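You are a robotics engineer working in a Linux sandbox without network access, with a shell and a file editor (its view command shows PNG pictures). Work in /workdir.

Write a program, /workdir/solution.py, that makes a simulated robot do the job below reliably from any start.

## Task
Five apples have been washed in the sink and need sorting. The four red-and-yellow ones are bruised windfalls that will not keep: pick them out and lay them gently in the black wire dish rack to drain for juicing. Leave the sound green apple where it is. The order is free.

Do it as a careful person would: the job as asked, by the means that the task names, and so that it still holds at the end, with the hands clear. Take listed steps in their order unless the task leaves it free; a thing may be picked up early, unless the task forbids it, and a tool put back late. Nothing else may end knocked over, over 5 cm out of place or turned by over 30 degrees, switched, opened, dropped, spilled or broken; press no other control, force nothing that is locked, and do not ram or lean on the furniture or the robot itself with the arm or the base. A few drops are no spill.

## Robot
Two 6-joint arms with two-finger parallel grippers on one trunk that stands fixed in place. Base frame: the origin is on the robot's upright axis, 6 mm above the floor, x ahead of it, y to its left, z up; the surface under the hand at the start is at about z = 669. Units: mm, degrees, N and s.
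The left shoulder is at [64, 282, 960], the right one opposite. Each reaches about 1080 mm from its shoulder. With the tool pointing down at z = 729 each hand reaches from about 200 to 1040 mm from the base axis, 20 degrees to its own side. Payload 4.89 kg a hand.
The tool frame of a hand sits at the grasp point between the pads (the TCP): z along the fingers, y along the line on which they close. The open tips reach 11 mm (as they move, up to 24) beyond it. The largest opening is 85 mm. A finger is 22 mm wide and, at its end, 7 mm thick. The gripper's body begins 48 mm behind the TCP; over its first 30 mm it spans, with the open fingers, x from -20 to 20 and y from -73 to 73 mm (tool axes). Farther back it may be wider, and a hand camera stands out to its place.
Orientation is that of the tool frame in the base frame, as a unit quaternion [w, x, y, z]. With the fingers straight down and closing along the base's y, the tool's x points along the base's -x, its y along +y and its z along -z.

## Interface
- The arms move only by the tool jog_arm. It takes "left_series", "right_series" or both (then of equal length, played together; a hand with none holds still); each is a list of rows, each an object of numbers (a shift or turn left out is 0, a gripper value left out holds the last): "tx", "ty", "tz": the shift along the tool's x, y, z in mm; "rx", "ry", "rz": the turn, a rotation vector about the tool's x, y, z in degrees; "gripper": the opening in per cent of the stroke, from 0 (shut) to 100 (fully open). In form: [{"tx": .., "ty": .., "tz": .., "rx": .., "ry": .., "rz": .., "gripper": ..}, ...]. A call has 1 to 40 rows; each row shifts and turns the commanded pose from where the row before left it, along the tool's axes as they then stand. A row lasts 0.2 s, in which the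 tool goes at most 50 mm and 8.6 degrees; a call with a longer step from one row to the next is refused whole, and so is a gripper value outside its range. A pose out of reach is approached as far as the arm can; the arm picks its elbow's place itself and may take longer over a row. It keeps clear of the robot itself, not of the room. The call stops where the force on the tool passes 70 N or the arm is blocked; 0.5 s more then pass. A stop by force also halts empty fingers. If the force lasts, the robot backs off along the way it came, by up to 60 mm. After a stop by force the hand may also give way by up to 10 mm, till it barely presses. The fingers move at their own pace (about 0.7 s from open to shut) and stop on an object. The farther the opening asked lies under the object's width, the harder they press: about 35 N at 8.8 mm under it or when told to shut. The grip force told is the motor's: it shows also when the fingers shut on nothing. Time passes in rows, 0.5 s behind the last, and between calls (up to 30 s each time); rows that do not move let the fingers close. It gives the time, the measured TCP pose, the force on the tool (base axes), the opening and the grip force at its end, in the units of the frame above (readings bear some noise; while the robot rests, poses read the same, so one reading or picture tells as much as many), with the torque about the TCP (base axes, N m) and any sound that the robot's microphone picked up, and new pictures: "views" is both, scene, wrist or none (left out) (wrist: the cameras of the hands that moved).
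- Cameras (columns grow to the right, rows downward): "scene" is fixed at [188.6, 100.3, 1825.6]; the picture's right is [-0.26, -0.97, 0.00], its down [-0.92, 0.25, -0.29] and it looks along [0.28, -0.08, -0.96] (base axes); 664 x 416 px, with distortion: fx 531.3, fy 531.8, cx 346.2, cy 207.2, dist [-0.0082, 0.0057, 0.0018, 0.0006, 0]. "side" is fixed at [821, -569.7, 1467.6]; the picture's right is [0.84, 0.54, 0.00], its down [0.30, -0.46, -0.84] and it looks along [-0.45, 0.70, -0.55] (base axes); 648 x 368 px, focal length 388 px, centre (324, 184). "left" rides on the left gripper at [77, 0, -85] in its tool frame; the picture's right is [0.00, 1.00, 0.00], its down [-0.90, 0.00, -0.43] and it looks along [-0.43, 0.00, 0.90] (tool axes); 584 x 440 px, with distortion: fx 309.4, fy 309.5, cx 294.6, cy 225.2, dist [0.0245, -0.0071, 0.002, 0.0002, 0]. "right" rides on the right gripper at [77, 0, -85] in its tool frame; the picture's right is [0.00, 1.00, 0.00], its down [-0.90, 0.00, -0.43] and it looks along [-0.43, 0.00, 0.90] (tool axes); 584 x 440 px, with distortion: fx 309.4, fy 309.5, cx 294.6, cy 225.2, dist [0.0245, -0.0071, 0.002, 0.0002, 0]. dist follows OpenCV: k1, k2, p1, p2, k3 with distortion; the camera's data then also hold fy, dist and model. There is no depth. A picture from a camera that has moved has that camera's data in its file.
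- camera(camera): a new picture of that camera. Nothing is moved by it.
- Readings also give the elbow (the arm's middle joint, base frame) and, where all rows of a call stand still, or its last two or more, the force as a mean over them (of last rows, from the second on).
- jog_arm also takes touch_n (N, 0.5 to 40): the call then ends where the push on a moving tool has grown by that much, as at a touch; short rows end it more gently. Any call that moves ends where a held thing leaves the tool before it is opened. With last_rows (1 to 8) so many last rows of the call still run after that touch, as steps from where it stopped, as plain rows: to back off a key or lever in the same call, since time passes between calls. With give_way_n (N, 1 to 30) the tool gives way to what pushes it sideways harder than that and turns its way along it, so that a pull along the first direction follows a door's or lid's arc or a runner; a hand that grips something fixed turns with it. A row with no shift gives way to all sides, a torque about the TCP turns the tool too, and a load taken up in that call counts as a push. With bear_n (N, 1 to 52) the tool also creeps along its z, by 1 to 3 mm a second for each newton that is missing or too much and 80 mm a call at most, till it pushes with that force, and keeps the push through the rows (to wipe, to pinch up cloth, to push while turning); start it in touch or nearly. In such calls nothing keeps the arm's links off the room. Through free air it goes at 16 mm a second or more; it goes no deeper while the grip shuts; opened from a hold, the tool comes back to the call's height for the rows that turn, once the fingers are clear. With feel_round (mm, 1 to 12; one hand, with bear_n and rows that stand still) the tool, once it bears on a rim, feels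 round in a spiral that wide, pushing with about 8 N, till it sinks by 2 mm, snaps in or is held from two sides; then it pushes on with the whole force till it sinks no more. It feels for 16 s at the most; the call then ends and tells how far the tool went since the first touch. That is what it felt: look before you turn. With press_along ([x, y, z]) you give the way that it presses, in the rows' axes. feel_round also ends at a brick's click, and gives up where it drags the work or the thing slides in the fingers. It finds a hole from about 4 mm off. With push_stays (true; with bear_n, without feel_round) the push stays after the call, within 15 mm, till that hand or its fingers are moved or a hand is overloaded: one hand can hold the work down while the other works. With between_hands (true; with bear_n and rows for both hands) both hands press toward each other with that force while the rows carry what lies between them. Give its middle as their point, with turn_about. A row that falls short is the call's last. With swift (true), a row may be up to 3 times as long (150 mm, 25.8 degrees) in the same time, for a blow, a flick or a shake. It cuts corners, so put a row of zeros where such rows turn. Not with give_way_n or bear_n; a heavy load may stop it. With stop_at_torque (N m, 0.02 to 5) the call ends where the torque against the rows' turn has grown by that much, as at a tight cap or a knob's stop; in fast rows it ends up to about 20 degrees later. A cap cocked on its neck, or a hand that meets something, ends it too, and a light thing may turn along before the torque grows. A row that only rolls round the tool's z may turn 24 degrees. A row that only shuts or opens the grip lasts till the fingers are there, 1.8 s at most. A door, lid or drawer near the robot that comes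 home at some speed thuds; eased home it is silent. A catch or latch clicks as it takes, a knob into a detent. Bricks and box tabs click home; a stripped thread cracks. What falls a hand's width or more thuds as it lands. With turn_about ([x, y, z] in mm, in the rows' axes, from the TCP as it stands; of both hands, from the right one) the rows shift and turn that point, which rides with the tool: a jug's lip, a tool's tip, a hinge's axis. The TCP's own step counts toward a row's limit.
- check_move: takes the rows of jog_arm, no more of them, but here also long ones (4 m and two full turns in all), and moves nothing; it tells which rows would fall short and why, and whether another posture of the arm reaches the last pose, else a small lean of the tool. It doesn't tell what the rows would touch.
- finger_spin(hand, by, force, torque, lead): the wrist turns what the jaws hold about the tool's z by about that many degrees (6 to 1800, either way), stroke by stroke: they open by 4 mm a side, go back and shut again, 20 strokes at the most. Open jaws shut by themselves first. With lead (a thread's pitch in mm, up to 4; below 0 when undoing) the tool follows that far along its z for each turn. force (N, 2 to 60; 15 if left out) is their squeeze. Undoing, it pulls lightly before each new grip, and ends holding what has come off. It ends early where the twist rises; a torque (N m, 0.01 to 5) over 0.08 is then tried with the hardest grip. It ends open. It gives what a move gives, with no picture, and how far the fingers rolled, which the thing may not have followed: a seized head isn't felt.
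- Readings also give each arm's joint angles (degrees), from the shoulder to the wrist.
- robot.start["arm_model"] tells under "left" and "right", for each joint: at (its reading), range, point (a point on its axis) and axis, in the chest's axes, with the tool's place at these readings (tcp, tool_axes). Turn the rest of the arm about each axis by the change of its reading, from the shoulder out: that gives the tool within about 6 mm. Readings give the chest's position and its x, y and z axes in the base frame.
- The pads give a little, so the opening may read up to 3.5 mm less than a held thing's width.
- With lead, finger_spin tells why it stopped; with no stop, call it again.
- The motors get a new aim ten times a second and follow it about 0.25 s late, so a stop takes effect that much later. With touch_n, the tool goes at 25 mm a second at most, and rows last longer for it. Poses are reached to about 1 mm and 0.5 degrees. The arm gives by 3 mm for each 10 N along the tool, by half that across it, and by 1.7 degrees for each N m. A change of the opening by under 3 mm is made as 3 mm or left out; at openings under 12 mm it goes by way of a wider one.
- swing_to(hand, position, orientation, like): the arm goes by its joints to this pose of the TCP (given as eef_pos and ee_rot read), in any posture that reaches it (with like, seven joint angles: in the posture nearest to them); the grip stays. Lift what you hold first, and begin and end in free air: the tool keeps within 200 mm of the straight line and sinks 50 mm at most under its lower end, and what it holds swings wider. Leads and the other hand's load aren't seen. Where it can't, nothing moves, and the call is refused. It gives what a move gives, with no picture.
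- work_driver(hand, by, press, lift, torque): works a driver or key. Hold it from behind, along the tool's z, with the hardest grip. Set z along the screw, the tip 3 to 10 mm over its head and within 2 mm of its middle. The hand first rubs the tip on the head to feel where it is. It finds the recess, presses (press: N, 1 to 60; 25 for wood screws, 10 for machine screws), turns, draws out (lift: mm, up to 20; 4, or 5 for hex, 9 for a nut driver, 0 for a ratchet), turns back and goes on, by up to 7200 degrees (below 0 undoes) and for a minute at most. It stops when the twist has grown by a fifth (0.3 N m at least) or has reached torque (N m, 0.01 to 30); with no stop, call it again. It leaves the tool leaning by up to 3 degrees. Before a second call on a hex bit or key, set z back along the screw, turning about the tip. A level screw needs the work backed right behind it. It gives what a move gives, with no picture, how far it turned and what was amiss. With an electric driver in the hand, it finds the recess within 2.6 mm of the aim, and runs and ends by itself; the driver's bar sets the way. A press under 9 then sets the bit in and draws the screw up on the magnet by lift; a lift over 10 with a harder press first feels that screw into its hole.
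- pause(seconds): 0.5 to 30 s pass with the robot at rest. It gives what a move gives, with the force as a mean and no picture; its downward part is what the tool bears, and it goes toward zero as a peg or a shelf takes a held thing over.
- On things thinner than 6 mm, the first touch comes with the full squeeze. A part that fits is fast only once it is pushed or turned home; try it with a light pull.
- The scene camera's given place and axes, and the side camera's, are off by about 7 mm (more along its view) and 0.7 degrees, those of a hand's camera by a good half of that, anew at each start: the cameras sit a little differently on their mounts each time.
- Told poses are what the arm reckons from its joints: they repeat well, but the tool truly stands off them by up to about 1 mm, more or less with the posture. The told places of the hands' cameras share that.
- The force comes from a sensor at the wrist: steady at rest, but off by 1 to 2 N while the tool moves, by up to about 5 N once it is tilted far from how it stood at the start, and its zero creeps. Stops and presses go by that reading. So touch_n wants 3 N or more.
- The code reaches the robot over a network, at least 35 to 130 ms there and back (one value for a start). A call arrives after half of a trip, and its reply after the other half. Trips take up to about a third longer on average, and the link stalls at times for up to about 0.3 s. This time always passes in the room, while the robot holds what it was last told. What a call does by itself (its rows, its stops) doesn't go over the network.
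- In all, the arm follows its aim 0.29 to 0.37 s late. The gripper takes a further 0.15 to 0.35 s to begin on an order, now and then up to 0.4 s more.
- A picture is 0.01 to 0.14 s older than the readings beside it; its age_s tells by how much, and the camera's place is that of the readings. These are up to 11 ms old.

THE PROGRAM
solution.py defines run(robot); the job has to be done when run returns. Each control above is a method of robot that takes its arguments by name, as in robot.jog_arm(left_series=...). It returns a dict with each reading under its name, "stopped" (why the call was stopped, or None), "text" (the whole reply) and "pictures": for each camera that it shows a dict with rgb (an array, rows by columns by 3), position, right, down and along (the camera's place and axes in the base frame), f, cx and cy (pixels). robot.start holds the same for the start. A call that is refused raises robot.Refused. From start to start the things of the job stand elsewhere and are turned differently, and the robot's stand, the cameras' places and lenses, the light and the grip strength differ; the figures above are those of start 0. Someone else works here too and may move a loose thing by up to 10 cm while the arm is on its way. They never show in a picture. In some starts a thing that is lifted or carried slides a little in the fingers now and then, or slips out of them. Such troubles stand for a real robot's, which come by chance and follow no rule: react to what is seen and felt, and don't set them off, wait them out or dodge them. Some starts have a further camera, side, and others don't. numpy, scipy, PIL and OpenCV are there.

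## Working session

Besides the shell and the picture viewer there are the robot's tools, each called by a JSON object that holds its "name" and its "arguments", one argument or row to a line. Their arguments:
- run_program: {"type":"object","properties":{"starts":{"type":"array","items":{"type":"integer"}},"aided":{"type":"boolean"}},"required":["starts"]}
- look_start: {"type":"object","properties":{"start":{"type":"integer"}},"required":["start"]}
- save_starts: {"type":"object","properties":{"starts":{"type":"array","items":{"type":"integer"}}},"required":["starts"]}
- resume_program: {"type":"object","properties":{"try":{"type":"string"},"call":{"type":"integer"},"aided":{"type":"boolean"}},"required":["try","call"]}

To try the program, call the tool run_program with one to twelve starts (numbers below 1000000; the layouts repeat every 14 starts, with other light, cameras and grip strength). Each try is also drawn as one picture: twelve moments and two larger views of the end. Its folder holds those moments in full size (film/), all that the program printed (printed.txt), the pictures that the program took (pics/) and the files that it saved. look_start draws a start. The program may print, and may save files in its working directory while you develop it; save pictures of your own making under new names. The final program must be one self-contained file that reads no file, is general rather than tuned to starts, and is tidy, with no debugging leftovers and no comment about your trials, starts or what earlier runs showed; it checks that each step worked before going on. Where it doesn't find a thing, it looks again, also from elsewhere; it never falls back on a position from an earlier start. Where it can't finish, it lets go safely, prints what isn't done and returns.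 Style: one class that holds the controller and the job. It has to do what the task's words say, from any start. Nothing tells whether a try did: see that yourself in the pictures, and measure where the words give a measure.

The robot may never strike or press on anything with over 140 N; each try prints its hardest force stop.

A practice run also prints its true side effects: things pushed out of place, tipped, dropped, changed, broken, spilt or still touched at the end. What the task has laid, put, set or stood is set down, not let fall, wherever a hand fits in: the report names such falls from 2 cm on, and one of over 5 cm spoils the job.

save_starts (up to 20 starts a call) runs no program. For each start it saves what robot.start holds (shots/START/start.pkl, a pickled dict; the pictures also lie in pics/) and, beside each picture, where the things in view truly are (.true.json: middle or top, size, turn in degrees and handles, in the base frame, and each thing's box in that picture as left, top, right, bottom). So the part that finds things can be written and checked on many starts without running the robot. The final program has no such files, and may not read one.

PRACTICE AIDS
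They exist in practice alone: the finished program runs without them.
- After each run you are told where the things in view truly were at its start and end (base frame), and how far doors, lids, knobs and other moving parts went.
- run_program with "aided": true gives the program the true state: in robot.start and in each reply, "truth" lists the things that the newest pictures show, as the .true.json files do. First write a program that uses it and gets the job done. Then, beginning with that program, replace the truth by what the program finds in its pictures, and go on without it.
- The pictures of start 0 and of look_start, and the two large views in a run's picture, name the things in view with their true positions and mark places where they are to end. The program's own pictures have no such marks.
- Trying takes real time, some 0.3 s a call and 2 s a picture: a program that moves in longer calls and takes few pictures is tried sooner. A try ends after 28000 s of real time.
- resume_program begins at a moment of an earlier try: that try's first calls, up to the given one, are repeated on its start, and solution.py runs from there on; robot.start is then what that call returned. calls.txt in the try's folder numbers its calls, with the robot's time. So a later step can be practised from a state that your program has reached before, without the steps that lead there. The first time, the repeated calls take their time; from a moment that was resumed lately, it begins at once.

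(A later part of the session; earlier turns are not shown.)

{"name": "run_program", "arguments": {
  "starts": [200,201,202,203,204,205,206,207,208,209,210,211]
}}

```text
start 200: the program ran to its end; ended at 413 s after 179 calls; force stops 0; side effects: none; picture: runs/013_start200/film.png
truly, at the start (base frame, mm): windfall apple middle [400.0, -29.0, 708.0], turned -99.0 degrees; dish rack top [472.0, 144.0, 856.0], turned -29.0 degrees; windfall apple middle [400.0, -192.0, 707.0], turned 175.0 degrees; windfall apple middle [610.0, -99.0, 708.0], turned 112.0 degrees; windfall apple middle [550.0, -205.0, 707.0], turned 175.0 degrees; swivel spout middle [678.0, -378.0, 1092.0], turned to 0.0 degrees (shut -50.0, open 30.0); cutlery pot middle [405.0, 235.0, 911.0], turned -22.0 degrees; dish rack middle [419.0, 171.0, 885.0], turned -29.0 degrees; sponge pot middle [772.0, 213.0, 892.0], turned 175.0 degrees; tap lever middle [737.0, -418.0, 887.0], turned to -0.0 degrees (shut 0.0, open 50.0)
truly, at the end (base frame, mm): windfall apple middle [463.0, 63.0, 881.0], turned 30.0 degrees; dish rack top [472.0, 144.0, 856.0], turned -29.0 degrees; windfall apple middle [479.0, 187.0, 891.0], turned 55.0 degrees; windfall apple middle [389.0, 110.0, 882.0], turned 107.0 degrees; windfall apple middle [536.0, 143.0, 894.0], turned 10.0 degrees
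truly, parts that move: swivel spout turns from -50 (shut) to 30 (open) degrees: 0 at the start, 0 to 0 on the way, 0 at the end; tap lever turns from 0 (shut) to 50 (open) degrees: -0 at the start, -0 to -0 on the way, -0 at the end
Trying again: the hand met something on its way in to the windfall.
Done: the four windfalls lie in the dish rack.

start 201: the program ran to its end; ended at 357 s after 162 calls; force stops 0; side effects: none; picture: runs/013_start201/film.png
truly, at the start (base frame, mm): windfall apple middle [480.0, -73.0, 697.0], turned -11.0 degrees; dish rack top [494.0, 199.0, 854.0], turned -176.0 degrees; windfall apple middle [560.0, -162.0, 696.0], turned -176.0 degrees; windfall apple middle [697.0, 9.0, 697.0], turned -176.0 degrees; windfall apple middle [727.0, -124.0, 697.0], turned -158.0 degrees; swivel spout middle [794.0, -307.0, 1082.0], turned to 0.0 degrees (shut -50.0, open 30.0); cutlery pot middle [603.0, 147.0, 904.0], turned -168.0 degrees; dish rack middle [553.0, 203.0, 882.0], turned -176.0 degrees; sponge pot middle [792.0, 292.0, 881.0], turned -176.0 degrees; tap lever middle [859.0, -337.0, 876.0], turned to -0.0 degrees (shut 0.0, open 50.0)
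truly, at the end (base frame, mm): windfall apple middle [516.0, 143.0, 885.0], turned 100.0 degrees; dish rack top [494.0, 199.0, 854.0], turned -176.0 degrees; windfall apple middle [458.0, 260.0, 884.0], turned 44.0 degrees; windfall apple middle [541.0, 267.0, 885.0], turned -175.0 degrees; windfall apple middle [445.0, 134.0, 885.0], turned 152.0 degrees
truly, parts that move: swivel spout turns from -50 (shut) to 30 (open) degrees: 0 at the start, 0 to 0 on the way, 0 at the end; tap lever turns from 0 (shut) to 50 (open) degrees: -0 at the start, -0 to -0 on the way, -0 at the end
Done: the four windfalls lie in the dish rack.

start 202: the program ran to its end; ended at 351 s after 148 calls; force stops 0; side effects: none; picture: runs/013_start202/film.png
truly, at the start (base frame, mm): windfall apple middle [446.0, -112.0, 704.0], turned 116.0 degrees; dish rack top [491.0, 165.0, 861.0], turned 179.0 degrees; windfall apple middle [489.0, -200.0, 704.0], turned -89.0 degrees; windfall apple middle [662.0, -45.0, 704.0], turned 170.0 degrees; windfall apple middle [664.0, -139.0, 704.0], turned -19.0 degrees; cutlery pot middle [595.0, 103.0, 911.0], turned -173.0 degrees; dish rack middle [551.0, 164.0, 889.0], turned 179.0 degrees; swivel spout middle [741.0, -367.0, 1089.0], turned to 0.0 degrees (shut -50.0, open 30.0)
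truly, at the end (base frame, mm): windfall apple middle [463.0, 232.0, 892.0], turned 25.0 degrees; dish rack top [491.0, 165.0, 861.0], turned 179.0 degrees; windfall apple middle [509.0, 108.0, 892.0], turned -29.0 degrees; windfall apple middle [547.0, 230.0, 892.0], turned -180.0 degrees; windfall apple middle [438.0, 107.0, 892.0], turned -80.0 degrees
truly, parts that move: swivel spout turns from -50 (shut) to 30 (open) degrees: 0 at the start, 0 to 0 on the way, 0 at the end; tap lever turns from 0 (shut) to 50 (open) degrees: -0 at the start, -0 to -0 on the way, -0 at the end
Done: the four windfalls lie in the dish rack.

start 203: the program ran to its end; ended at 364 s after 159 calls; force stops 0; side effects: none; picture: runs/013_start203/film.png
truly, at the start (base frame, mm): windfall apple middle [529.0, -73.0, 700.0], turned -173.0 degrees; dish rack top [499.0, 129.0, 857.0], turned 174.0 degrees; windfall apple middle [440.0, -232.0, 700.0], turned 174.0 degrees; windfall apple middle [675.0, -106.0, 700.0], turned -125.0 degrees; windfall apple middle [628.0, -246.0, 700.0], turned 72.0 degrees; swivel spout middle [699.0, -424.0, 1085.0], turned to 0.0 degrees (shut -50.0, open 30.0); cutlery pot middle [597.0, 58.0, 908.0], turned -178.0 degrees; dish rack middle [559.0, 122.0, 886.0], turned 174.0 degrees; tap lever middle [757.0, -466.0, 880.0], turned to -0.0 degrees (shut 0.0, open 50.0)
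truly, at the end (base frame, mm): windfall apple middle [511.0, 69.0, 888.0], turned 67.0 degrees; dish rack top [499.0, 129.0, 857.0], turned 174.0 degrees; windfall apple middle [558.0, 184.0, 888.0], turned -15.0 degrees; windfall apple middle [476.0, 195.0, 888.0], turned -45.0 degrees; windfall apple middle [440.0, 76.0, 888.0], turned 22.0 degrees
truly, parts that move: swivel spout turns from -50 (shut) to 30 (open) degrees: 0 at the start, 0 to 0 on the way, 0 at the end; tap lever turns from 0 (shut) to 50 (open) degrees: -0 at the start, -0 to -0 on the way, -0 at the end; gas bottle valve turns from 0 (shut) to 180 (open) degrees: 0 at the start, 0 to 0 on the way, 0 at the end
Done: the four windfalls lie in the dish rack.

start 204: the program ran to its end; ended at 367 s after 157 calls; force stops 0; side effects: none; picture: runs/013_start204/film.png
truly, at the start (base frame, mm): windfall apple middle [454.0, -9.0, 702.0], turned -176.0 degrees; dish rack top [387.0, 195.0, 859.0], turned -168.0 degrees; windfall apple middle [464.0, -169.0, 702.0], turned -176.0 degrees; windfall apple middle [571.0, 7.0, 702.0], turned -165.0 degrees; windfall apple middle [703.0, -113.0, 702.0], turned -42.0 degrees; swivel spout middle [776.0, -311.0, 1087.0], turned to 0.0 degrees (shut -50.0, open 30.0); cutlery pot middle [502.0, 159.0, 909.0], turned -160.0 degrees; dish rack middle [445.0, 208.0, 887.0], turned -168.0 degrees; sponge pot middle [782.0, 288.0, 886.0], turned -176.0 degrees
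truly, at the end (base frame, mm): windfall apple middle [418.0, 143.0, 890.0], turned 24.0 degrees; dish rack top [387.0, 195.0, 859.0], turned -168.0 degrees; windfall apple middle [348.0, 124.0, 890.0], turned -86.0 degrees; windfall apple middle [344.0, 253.0, 890.0], turned -174.0 degrees; windfall apple middle [426.0, 271.0, 890.0], turned -102.0 degrees
truly, parts that move: swivel spout turns from -50 (shut) to 30 (open) degrees: 0 at the start, 0 to 0 on the way, 0 at the end; tap lever turns from 0 (shut) to 50 (open) degrees: -0 at the start, -0 to -0 on the way, -0 at the end
Done: the four windfalls lie in the dish rack.

start 205: the program ran to its end; ended at 345 s after 150 calls; force stops 0; side effects: none; picture: runs/013_start205/film.png
truly, at the start (base frame, mm): windfall apple middle [453.0, 61.0, 707.0], turned 12.0 degrees; dish rack top [438.0, 263.0, 864.0], turned -174.0 degrees; windfall apple middle [450.0, -103.0, 707.0], turned -174.0 degrees; windfall apple middle [611.0, 64.0, 708.0], turned 15.0 degrees; windfall apple middle [661.0, -53.0, 707.0], turned 130.0 degrees; swivel spout middle [751.0, -235.0, 1092.0], turned to 0.0 degrees (shut -50.0, open 30.0); cutlery pot middle [549.0, 214.0, 915.0], turned -166.0 degrees; dish rack middle [498.0, 269.0, 893.0], turned -174.0 degrees
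truly, at the end (base frame, mm): windfall apple middle [400.0, 325.0, 895.0], turned 42.0 degrees; dish rack top [438.0, 263.0, 864.0], turned -174.0 degrees; windfall apple middle [391.0, 197.0, 895.0], turned -134.0 degrees; windfall apple middle [486.0, 334.0, 896.0], turned -15.0 degrees; windfall apple middle [464.0, 207.0, 895.0], turned 141.0 degrees
truly, parts that move: swivel spout turns from -50 (shut) to 30 (open) degrees: 0 at the start, 0 to 0 on the way, 0 at the end; tap lever turns from 0 (shut) to 50 (open) degrees: -0 at the start, -0 to -0 on the way, -0 at the end
Done: the four windfalls lie in the dish rack.

start 206: the program ran to its end; ended at 377 s after 160 calls; force stops 0; side effects: none; picture: runs/013_start206/film.png
truly, at the start (base frame, mm): windfall apple middle [469.0, -80.0, 697.0], turned 110.0 degrees; dish rack top [429.0, 194.0, 854.0], turned -178.0 degrees; windfall apple middle [471.0, -184.0, 697.0], turned 175.0 degrees; windfall apple middle [588.0, -27.0, 698.0], turned 101.0 degrees; windfall apple middle [709.0, -100.0, 698.0], turned -179.0 degrees; swivel spout middle [746.0, -373.0, 1083.0], turned to 0.0 degrees (shut -50.0, open 30.0); cutlery pot middle [536.0, 137.0, 905.0], turned -170.0 degrees; dish rack middle [489.0, 196.0, 883.0], turned -178.0 degrees
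truly, at the end (base frame, mm): windfall apple middle [434.0, 167.0, 889.0], turned -123.0 degrees; windfall apple middle [364.0, 161.0, 884.0], turned -112.0 degrees; windfall apple middle [474.0, 280.0, 878.0], turned 111.0 degrees; windfall apple middle [392.0, 263.0, 874.0], turned -90.0 degrees
truly, parts that move: swivel spout turns from -50 (shut) to 30 (open) degrees: 0 at the start, 0 to 0 on the way, 0 at the end; tap lever turns from 0 (shut) to 50 (open) degrees: -0 at the start, -0 to -0 on the way, -0 at the end
Done: the four windfalls lie in the dish rack.

start 207: the program ran to its end; ended at 348 s after 163 calls; force stops 0; side effects: none; picture: runs/013_start207/film.png
truly, at the start (base frame, mm): windfall apple middle [404.0, 0.0, 709.0], turned -175.0 degrees; dish rack top [401.0, 257.0, 866.0], turned -177.0 degrees; windfall apple middle [419.0, -159.0, 709.0], turned -175.0 degrees; windfall apple middle [593.0, -38.0, 710.0], turned -53.0 degrees; windfall apple middle [639.0, -135.0, 709.0], turned -172.0 degrees; cutlery pot middle [509.0, 204.0, 917.0], turned -169.0 degrees; swivel spout middle [737.0, -292.0, 1094.0], turned to 0.0 degrees (shut -50.0, open 30.0); dish rack middle [461.0, 261.0, 895.0], turned -177.0 degrees; sponge pot middle [724.0, 307.0, 894.0], turned -175.0 degrees
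truly, at the end (base frame, mm): windfall apple middle [365.0, 322.0, 897.0], turned 164.0 degrees; dish rack top [401.0, 257.0, 866.0], turned -177.0 degrees; windfall apple middle [425.0, 202.0, 897.0], turned -76.0 degrees; windfall apple middle [353.0, 196.0, 898.0], turned 68.0 degrees; windfall apple middle [454.0, 324.0, 897.0], turned -31.0 degrees
truly, parts that move: swivel spout turns from -50 (shut) to 30 (open) degrees: 0 at the start, 0 to 0 on the way, 0 at the end; tap lever turns from 0 (shut) to 50 (open) degrees: -0 at the start, -0 to -0 on the way, -0 at the end
Done: the four windfalls lie in the dish rack.

start 208: the program ran to its end; ended at 368 s after 159 calls; force stops 0; side effects: none; picture: runs/013_start208/film.png
truly, at the start (base frame, mm): windfall apple middle [387.0, 30.0, 701.0], turned 121.0 degrees; dish rack top [398.0, 266.0, 858.0], turned -173.0 degrees; windfall apple middle [425.0, -62.0, 701.0], turned 117.0 degrees; windfall apple middle [615.0, 65.0, 701.0], turned -110.0 degrees; windfall apple middle [618.0, -28.0, 701.0], turned 101.0 degrees; cutlery pot middle [509.0, 219.0, 909.0], turned -165.0 degrees; dish rack middle [458.0, 274.0, 887.0], turned -173.0 degrees; sponge pot middle [693.0, 372.0, 886.0], turned -173.0 degrees; swivel spout middle [719.0, -227.0, 1086.0], turned to 0.0 degrees (shut -50.0, open 30.0)
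truly, at the end (base frame, mm): windfall apple middle [423.0, 211.0, 889.0], turned -120.0 degrees; dish rack top [398.0, 266.0, 858.0], turned -173.0 degrees; windfall apple middle [354.0, 199.0, 889.0], turned -161.0 degrees; windfall apple middle [359.0, 325.0, 889.0], turned -116.0 degrees; windfall apple middle [443.0, 336.0, 889.0], turned -131.0 degrees
truly, parts that move: swivel spout turns from -50 (shut) to 30 (open) degrees: 0 at the start, 0 to 0 on the way, 0 at the end; tap lever turns from 0 (shut) to 50 (open) degrees: -0 at the start, -0 to -0 on the way, -0 at the end
Done: the four windfalls lie in the dish rack.

start 209: the program ran to its end; ended at 415 s after 182 calls; force stops 0; side effects: none; picture: runs/013_start209/film.png
truly, at the start (base frame, mm): windfall apple middle [402.0, 96.0, 711.0], turned -173.0 degrees; dish rack top [307.0, 270.0, 863.0], turned -85.0 degrees; windfall apple middle [421.0, -62.0, 711.0], turned -173.0 degrees; windfall apple middle [498.0, 113.0, 712.0], turned -163.0 degrees; windfall apple middle [637.0, 22.0, 711.0], turned -112.0 degrees; swivel spout middle [728.0, -189.0, 1096.0], turned to 0.0 degrees (shut -50.0, open 30.0); cutlery pot middle [360.0, 383.0, 906.0], turned -76.0 degrees; dish rack middle [302.0, 331.0, 887.0], turned -85.0 degrees
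truly, at the end (base frame, mm): windfall apple middle [230.0, 317.0, 884.0], turned -162.0 degrees; dish rack top [305.0, 269.0, 859.0], turned -86.0 degrees; windfall apple middle [339.0, 219.0, 897.0], turned 18.0 degrees; windfall apple middle [221.0, 233.0, 887.0], turned -48.0 degrees; windfall apple middle [334.0, 302.0, 895.0], turned -79.0 degrees
truly, parts that move: swivel spout turns from -50 (shut) to 30 (open) degrees: 0 at the start, 0 to 0 on the way, 0 at the end; tap lever turns from 0 (shut) to 50 (open) degrees: -0 at the start, -0 to -0 on the way, -0 at the end
Done: the four windfalls lie in the dish rack.

start 210: the simulator could not run this start; take another

start 211: the program ran to its end; ended at 373 s after 152 calls; force stops 0; side effects: none; picture: runs/013_start211/film.png
truly, at the start (base frame, mm): windfall apple middle [438.0, -41.0, 706.0], turned -15.0 degrees; dish rack top [491.0, 248.0, 863.0], turned -10.0 degrees; windfall apple middle [461.0, -126.0, 705.0], turned -177.0 degrees; windfall apple middle [665.0, 10.0, 706.0], turned -16.0 degrees; windfall apple middle [666.0, -108.0, 706.0], turned 174.0 degrees; swivel spout middle [762.0, -271.0, 1091.0], turned to 0.0 degrees (shut -50.0, open 30.0); cutlery pot middle [399.0, 326.0, 913.0], turned -2.0 degrees; dish rack middle [432.0, 259.0, 891.0], turned -10.0 degrees; sponge pot middle [772.0, 328.0, 890.0], turned -177.0 degrees; tap lever middle [826.0, -303.0, 885.0], turned to -0.0 degrees (shut 0.0, open 50.0)
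truly, at the end (base frame, mm): windfall apple middle [555.0, 299.0, 894.0], turned 155.0 degrees; dish rack top [491.0, 248.0, 863.0], turned -10.0 degrees; windfall apple middle [484.0, 308.0, 893.0], turned 74.0 degrees; windfall apple middle [426.0, 196.0, 894.0], turned -36.0 degrees; windfall apple middle [509.0, 180.0, 894.0], turned -36.0 degrees
truly, parts that move: swivel spout turns from -50 (shut) to 30 (open) degrees: 0 at the start, 0 to 0 on the way, 0 at the end; tap lever turns from 0 (shut) to 50 (open) degrees: -0 at the start, -0 to -0 on the way, -0 at the end; gas bottle valve turns from 0 (shut) to 180 (open) degrees: 0 at the start, 0 to 0 on the way, 0 at the end
Done: the four windfalls lie in the dish rack.
```

```bash
cd /workdir/runs && ls 013_start200 013_start200/pics | head -120 | tr '\n' ' '; echo; head -5 013_start200/calls.txt | cut -c1-400; grep -n -i "stop" 013_start200/calls.txt | cut -c1-400; echo; grep -n -i "stop" 013_start209/calls.txt | cut -c1-400
```

```text
013_start200: calls.txt film film.png pics printed.txt solution.py  013_start200/pics: 000_left.json 000_left.png 000_right.json 000_right.png 000_scene.json 000_scene.png 000_side.json 000_side.png 006_left.json 006_left.png 008_left.json 008_left.png 011_left.json 011_left.png 013_left.json 013_left.png 016_left.json 016_left.png 019_left.json 019_left.png 021_left.json 021_left.png 024_left.json 024_left.png 030_left.json 030_left.png 034_left.json 034_left.png 040_left.json 040_left.png 046_left.json 046_left.png 052_left.json 052_left.png 061_left.json 061_left.png 064_left.json 064_left.png 068_right.json 068_right.png 071_right.json 071_right.png 075_right.json 075_right.png 080_right.json 080_right.png 083_right.json 083_right.png 092_right.json 092_right.png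 094_right.json 094_right.png 100_right.json 100_right.png 103_right.json 103_right.png 109_right.json 109_right.png 115_right.json 115_right.png 120_right.json 120_right.png 131_right.json 131_right.png 133_right.json 133_right.png 139_right.json 139_right.png 143_right.json 143_right.png 149_right.json 149_right.png 154_right.json 154_right.png 161_right.json 161_right.png 173_right.json 173_right.png 175_right.json 175_right.png 179_right.json 179_right.png 183_right.json 183_right.png 188_right.json 188_right.png 194_right.json 194_right.png 200_right.json 200_right.png 212_right.json 212_right.png 214_right.json 214_right.png 
1 1.5 s jog_arm
2 4.3 s jog_arm
3 5.8 s jog_arm
4 7.3 s jog_arm
5 7.4 s camera
```

View /workdir/runs/013_start200/film.png

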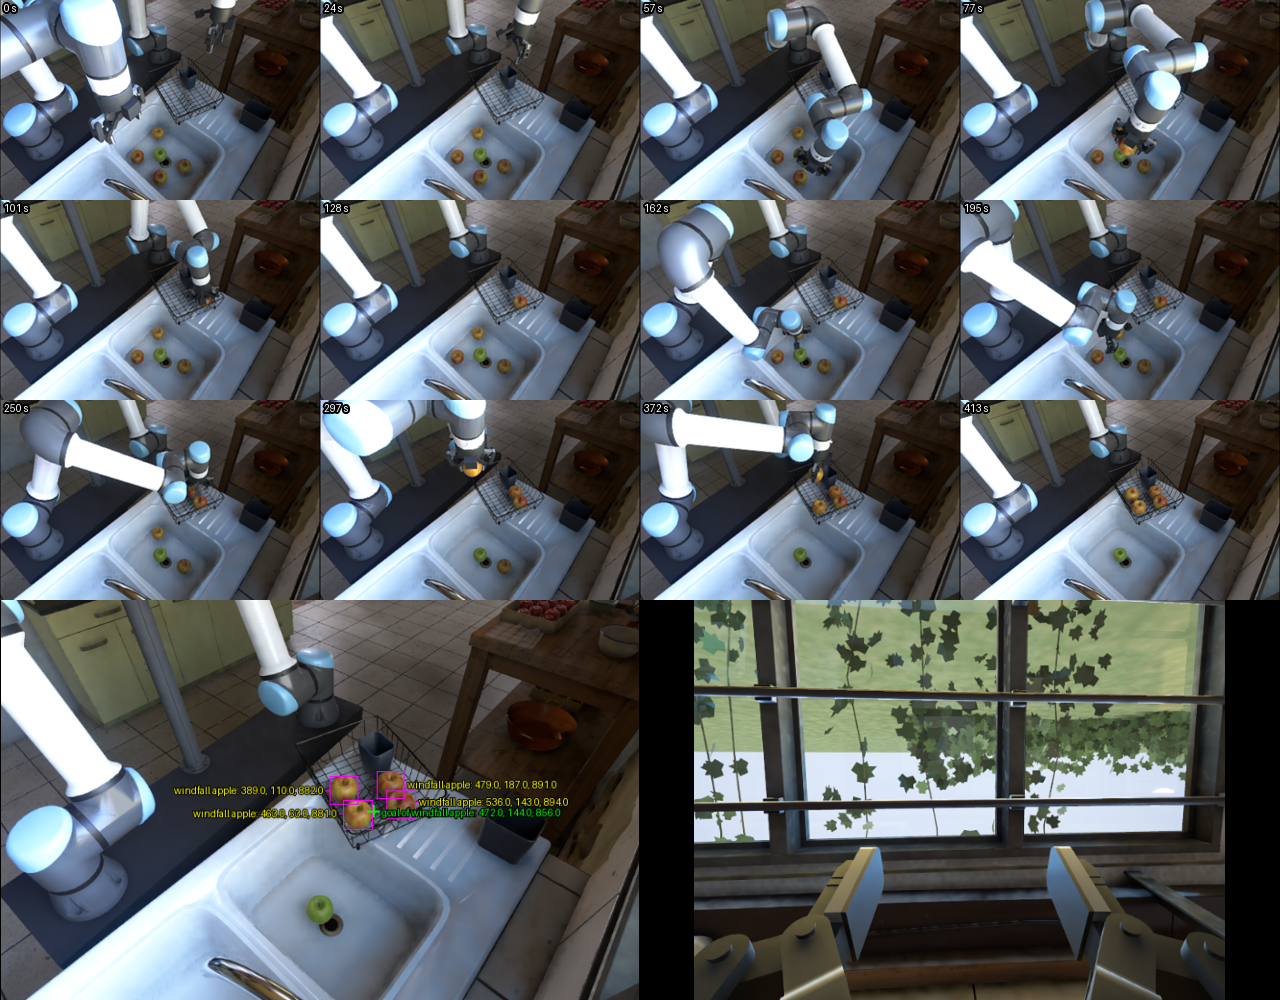

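```bash
cd /workdir/dev && cat main.py log.py > ../solution.py
```

```text
(no output)
```

{"name": "run_program", "arguments": {
  "starts": [200,209],
  "aided": true
}}

```text
start 200: the program ran to its end; ended at 378 s after 173 calls; force stops 0; side effects: none; picture: runs/014_start200/film.png
truly, at the start (base frame, mm): windfall apple middle [400.0, -29.0, 708.0], turned -99.0 degrees; dish rack top [472.0, 144.0, 856.0], turned -29.0 degrees; windfall apple middle [400.0, -192.0, 707.0], turned 175.0 degrees; windfall apple middle [610.0, -99.0, 708.0], turned 112.0 degrees; windfall apple middle [550.0, -205.0, 707.0], turned 175.0 degrees; swivel spout middle [678.0, -378.0, 1092.0], turned to 0.0 degrees (shut -50.0, open 30.0); cutlery pot middle [405.0, 235.0, 911.0], turned -22.0 degrees; dish rack middle [419.0, 171.0, 885.0], turned -29.0 degrees; sponge pot middle [772.0, 213.0, 892.0], turned 175.0 degrees; tap lever middle [737.0, -418.0, 887.0], turned to -0.0 degrees (shut 0.0, open 50.0)
truly, at the end (base frame, mm): windfall apple middle [487.0, 192.0, 891.0], turned -107.0 degrees; dish rack top [472.0, 144.0, 856.0], turned -29.0 degrees; windfall apple middle [391.0, 109.0, 881.0], turned -42.0 degrees; windfall apple middle [534.0, 145.0, 894.0], turned 60.0 degrees; windfall apple middle [461.0, 66.0, 881.0], turned -15.0 degrees
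truly, parts that move: swivel spout turns from -50 (shut) to 30 (open) degrees: 0 at the start, 0 to 0 on the way, 0 at the end; tap lever turns from 0 (shut) to 50 (open) degrees: -0 at the start, -0 to -0 on the way, -0 at the end
SHORT 223.8 5 stopped in row 13 (right hand): the force on the tool change
Trying again: the hand met something on its way in to the windfall.
SLIDE 325.6 75.5 0.0
Done: the four windfalls lie in the dish rack.
END 378.3 l4 l8 r15 r18 r7  [  7 -67] [ 88 -70] [50 53] [114  33]

start 209: the program ran to its end; ended at 385 s after 170 calls; force stops 0; side effects: none; picture: runs/014_start209/film.png
truly, at the start (base frame, mm): windfall apple middle [402.0, 96.0, 711.0], turned -173.0 degrees; dish rack top [307.0, 270.0, 863.0], turned -85.0 degrees; windfall apple middle [421.0, -62.0, 711.0], turned -173.0 degrees; windfall apple middle [498.0, 113.0, 712.0], turned -163.0 degrees; windfall apple middle [637.0, 22.0, 711.0], turned -112.0 degrees; swivel spout middle [728.0, -189.0, 1096.0], turned to 0.0 degrees (shut -50.0, open 30.0); cutlery pot middle [360.0, 383.0, 906.0], turned -76.0 degrees; dish rack middle [302.0, 331.0, 887.0], turned -85.0 degrees
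truly, at the end (base frame, mm): windfall apple middle [226.0, 318.0, 883.0], turned -154.0 degrees; dish rack top [305.0, 269.0, 859.0], turned -86.0 degrees; windfall apple middle [222.0, 228.0, 886.0], turned -37.0 degrees; windfall apple middle [340.0, 213.0, 898.0], turned 63.0 degrees; windfall apple middle [334.0, 288.0, 898.0], turned -87.0 degrees
truly, parts that move: swivel spout turns from -50 (shut) to 30 (open) degrees: 0 at the start, 0 to 0 on the way, 0 at the end; tap lever turns from 0 (shut) to 50 (open) degrees: -0 at the start, -0 to -0 on the way, -0 at the end; curtain ring slides from 0 (shut) to 932 (open) mm: 0 at the start, 0 to 0 on the way, 0 at the end; curtain ring slides from 0 (shut) to 922 (open) mm: 0 at the start, 0 to 0 on the way, 0 at the end
NOSTAY 20
Done: the four windfalls lie in the dish rack.
END 384.6 l6 l5 l10 r6  [  5 -73] [118  33] [43 32] [ 95 -84]
```

```bash
cd /workdir && cp dev/main.py solution.py && cd runs && grep -n "SINK\|RACK\|PLAN" 014_start200/log.txt | cut -c1-200; grep -n -B10 -A28 "SHORT" 014_start200/log.txt | cut -c1-220 | head -90; grep -n "SINK\|PLAN" 012_start130/log.txt 011_start116/log.txt 009_start102/log.txt | cut -c1-200
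```

```text
6: SINK 2 4 (array([ 512.1, -124.5,  680.8]), np.float64(-5.1))
10: RACK [420.1 173.1 855.8 -29.2   5. ] [ 0.5 -0.1 -0.3 -0.2] 0.76 pot [-42.  52.   0.] mount [ 1.6 -1.2  4.1 -0.3  0.2 -0.4]
12: SINK 6 5 (array([ 517.1, -121.9,  676.6]), np.float64(-4.7))
18:PLAN 4 left 4.4 [ 549.8 -204.3  712.1   -5.    -5.  -120. ] [ 90.  -64.   35.5] [-5. -5. 50.]
59:PLAN 3 left 7.8 [609.3 -98.5 712.2  10.  -15.   50. ] [113.   60.   35.5] [ 10. -15.   0.]
95:PLAN 2 right 15.1 [400.  -28.3 712.2  -5.  -15.  130. ] [42.  57.  35.5] [ -5. -15. 120.]
101: RACK [420.3 172.9 857.  -29.3   5. ] [ 0.6 -0.5  1.  -0.3] 0.69 pot [-44.  50.   0.] mount [-2.   0.7 -2.4 -0.2  0.3  0.2]
120:PLAN 2 right 18.0 [400.1 -27.8 712.3   0.   25.  -50. ] [42.  57.  35.5] [  5.  15. -60.]
158:PLAN 1 right 7.1 [ 399.5 -193.1  712.3   -5.    -5.  -120. ] [  6.  -64.   35.5] [-5. -5. 20.]
100-  205.0 r go 45 [ 440.   188.  1137.8    5.     5.   120. ] [0.9 0.1 0.3] [0.4, 0.9, 0.1] 85.1 0.0 
101- RACK [420.3 172.9 857.  -29.3   5. ] [ 0.6 -0.5  1.  -0.3] 0.69 pot [-44.  50.   0.] mount [-2.   0.7 -2.4 -0.2  0.3  0.2]
102-    jog {'gripper': 94.1} [440.9, 188.1, 1138.1] [0.08, 0.6, 0.35] 80.3 0.0 
103-  211.3 r go 45 [ 413.5  -62.5 1023.    -5.   -15.   130. ] [-1.1  0.2  0.1] [0.5, -0.2, 0.4] 80.0 0.0 
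104-  213.3 r go 45 [413.5 -62.5 842.1  -5.  -15.  130. ] [-0.4 -1.1 -0.2] [-0.1, 0.9, 0.0] 80.3 0.0 
105-   pic 25 w[401. -28. 712.][ 0.7  0.7 -0.4]/1.00/1.03
106-  214.8 r go 5 [414.3 -62.6 842.1  -5.  -15.  130. ] [ 0.4  0.3 -0.2] [-0.2, -0.1, 0.2] 80.3 0.0 
107-  219.1 r go 5 [406.3 -42.3 765.   -5.  -15.  130. ] [0.1 0.4 0.5] [0.3, 0.5, 0.7] 80.0 0.2 
108-   pic 26 w[401. -29. 712.][ 0.8  0.2 -0.4]/1.00/1.02
109-  220.7 r go 5 [406.3 -42.8 765.3  -5.  -15.  130. ] [ 0.8 -0.2 -0.7] [0.4, 0.5, 0.4] 80.3 0.1 
110:  223.8 r go 5 [400.8 -28.8 712.1  -5.  -15.  130. ] [0.4 0.2 1.2] [1.1, -0.5, 1.2] 80.3 0.0 !!SHORT stopped in row 13 (right hand): the force on the tool changed by as mu
111-RECOVER
112-  226.9 r go 5 [405.6 -40.1 756.6  -5.3 -15.  130.3] [-0.6  0.  -0.1] [0.1, 0.2, 0.3] 80.3 0.0 
113-  229.0 r go 20 [414.2 -62.9 841.9  -5.3 -15.  130.3] [0.8 0.  0.5] [-1.0, -0.2, 0.5] 80.3 0.1 
114-  231.6 r go 45 [ 415.   -62.9 1023.    -5.3  -15.   130.2] [-0.2  0.2  0.1] [-0.2, 0.2, -0.3] 80.3 0.1 
115-  234.0 r go 45 [ 406.6  191.6 1135.1    0.    15.   140. ] [-0.7  0.1 -1.2] [-0.3, 1.2, 0.3] 80.3 0.0 
116-   stays 27 True [420.1 173.  856.8 -29.3   5. ] [ 0.4 -0.4  0.7 -0.3] 0.72
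117-   pic 27 w[545. 166. 897.][0.7 0.8 0.6]/1.00/1.03 w[ 400. -193.  712.][ 0.1 -1.   0.6]/1.00/0.99 w[461.  67. 886.][0.5 0.7 0.4]/0.98/1.01 G[ 482. -119.  712.][82.5 72.7  0.5]/0.95/1.01 w[400. -31. 712.][ 0.1 -1.8 -0
118-  237.4 r go 45 [ 491.1  -77.  1044.8    0.    15.   120. ] [-1.  -0.3  0.9] [-0.4, 0.7, 0.1] 80.3 0.1 
119-   pic 28 w[462.  67. 886.][0.5 1.  0.4]/1.00/1.01 w[ 400. -193.  712.][-0.2 -0.6  0.6]/1.00/1.00 G[ 482. -119.  712.][ 0.4 -0.  -0.5]/1.00/1.00 w[400. -28. 712.][ 0.1  1.2 -0.2]/1.00/1.02
120-PLAN 2 right 18.0 [400.1 -27.8 712.3   0.   25.  -50. ] [42.  57.  35.5] [  5.  15. -60.]
121-    jog {'gripper': 94.1} [490.0, -77.1, 1045.7] [-0.39, 0.62, -0.07] 80.3 0.0 
122-  248.5 r go 45 [ 436.7  -71.5 1022.8    0.    25.   -50. ] [ 1.2 -0.8  0.2] [1.2, -0.6, 1.2] 80.3 0.0 
123-  250.6 r go 45 [436.7 -71.5 834.7   0.   25.  -50. ] [0.1 1.  0.1] [0.8, -0.1, 0.6] 80.3 0.1 
124-   pic 29 w[401. -29. 712.][ 1.   0.3 -0.3]/1.00/1.02 G[ 483. -120.  712.][ 0.9 -1.1 -0.4]/1.00/1.02
125-  252.0 r go 5 [437.6 -72.2 834.    0.   25.  -50. ] [ 0.2 -0.1 -0.3] [1.3, 0.3, 1.4] 80.3 0.0 
126-  256.3 r go 5 [416.  -46.5 762.    0.   25.  -50. ] [-0.6  0.3 -0.7] [1.5, -0.3, 1.3] 80.0 0.1 
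127-   pic 30 w[401. -28. 712.][ 1.4  0.5 -0.4]/1.00/1.02
128-  257.7 r go 5 [416.1 -46.  761.2   0.   25.  -50. ] [ 0.2  0.3 -0.1] [0.9, -0.4, 0.8] 80.3 0.1 
129-  260.9 r go 5 [401.4 -28.5 712.1   0.   25.  -50. ] [ 0.2 -0.5 -0.1] [0.9, -0.5, 1.0] 80.3 0.0 
130-    jog {'gripper': 77.2} [401.6, -29.0, 712.0] [0.83, -0.39, 0.94] 65.9 0.0 
131-    jog {'gripper': 71.1} [401.7, -29.1, 712.3] [0.84, -0.48, 1.15] 63.7 10.7 
132-    jog {'gripper': 68.5} [401.7, -29.1, 712.4] [1.31, -0.26, 1.14] 63.2 20.6 
133-   pic 31 
134-     held [0. 0. 0.] [ 1.8  0.6 -0.9] alt 0.3 [ 0.7 -1.1  0.9]
135-  267.8 r go 15 [438.1 -72.2 834.4   0.   25.  -50. ] [ 0.3 -0.  -0.8] [1.3, -0.4, 0.0] 63.2 20.2 
136-  270.8 r go 30 [ 438.4  -72.2 1102.8   -0.2   25.   -49.9] [ 0.8 -1.5  0. ] [0.4, -0.2, -0.8] 63.2 20.8 
137-  273.7 r go 30 [ 490.4  163.2 1102.8    5.    15.   -60. ] [0.5 0.7 0.1] [0.2, -0.2, -0.4] 63.2 20.7 
138-  275.4 r go 30 [ 490.4  163.2 1027.     5.    15.   -60. ] [-0.3 -1.1  0.1] [-0.3, -0.1, -1.1] 63.2 21.6 
012_start130/log.txt:6: SINK 2 4 (array([ 510.5, -115.9,  670.3]), np.float64(-4.7))
012_start130/log.txt:12: SINK 6 5 (array([ 518.9, -120.4,  671.8]), np.float64(-4.3))
012_start130/log.txt:18:PLAN 4 left 8.8 [ 550.9 -204.3  707.5  -15.    -5.   -80. ] [113.   60.   35.5] [-15.  -5. 120.]
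012_start130/log.txt:59:PLAN 3 right 14.1 [400.2 -28.5 707.4  -5.  -20.  130. ] [42.  57.  35.5] [ -5. -20. 120.]
012_start130/log.txt:104:PLAN 2 right 4.1 [ 400.7 -191.9  707.3   -5.   -10.  -120. ] [ 90.  -64.   35.5] [ -5. -10.  50.]
012_start130/log.txt:148:PLAN 1 right 4.8 [610.5 -98.7 707.3   0.    0.   20. ] [  6.  -64.   35.5] [ 0.  0. 20.]
011_start116/log.txt:6: SINK 2 4 (array([ 522.1, -119.4,  683.4]), np.float64(-4.7))
011_start116/log.txt:12: SINK 6 5 (array([ 518.8, -121.5,  685.5]), np.float64(-4.5))
011_start116/log.txt:18:PLAN 4 left 8.8 [ 550.7 -204.   721.2  -15.    -5.   -80. ] [113.   60.   35.5] [-15.  -5. 120.]
011_start116/log.txt:59:PLAN 3 right 15.8 [400.8 -28.  721.   -5.  -15.  130. ] [42.  57.  35.5] [ -5. -15. 120.]
011_start116/log.txt:104:PLAN 2 right 4.1 [ 401.5 -191.7  720.9   -5.   -10.  -120. ] [ 90.  -64.   35.5] [ -5. -10.  50.]
011_start116/log.txt:147:PLAN 1 right 4.7 [610.3 -99.1 721.    0.    0.   20. ] [  6.  -64.   35.5] [ 0.  0. 20.]
009_start102/log.txt:6: SINK 2 4 (array([ 515. , -127.5,  671.6]), np.float64(-5.1))
009_start102/log.txt:12: SINK 6 5 (array([ 518. , -121.2,  670.7]), np.float64(-4.3))
009_start102/log.txt:18:PLAN 4 left 8.9 [ 550.  -204.4  706.1  -15.    -5.   -80. ] [113.   60.   35.5] [-15.  -5. 120.]
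009_start102/log.txt:55:PLAN 3 right 15.7 [398.4 -29.4 706.4  -5.  -20.  130. ] [42.  57.  35.5] [ -5. -20. 120.]
009_start102/log.txt:80:PLAN 3 right 9.7 [ 398.9 -194.3  706.3   -5.   -15.  -120. ] [42.  57.  35.5] [ -5. -15. 120.]
009_start102/log.txt:125:PLAN 2 right 10.2 [397.5 -28.7 706.3   0.   25.  -50. ] [ 90.  -64.   35.5] [ 0. 25. 80.]
009_start102/log.txt:168:PLAN 1 right 5.2 [608.8 -97.1 706.2  -5.    0.   30. ] [  6.  -64.   35.5] [-5.  0. 20.]
```

```bash
cd /workdir && diff solution.py runs/013_start200/solution.py && echo same
```

```text
same
```

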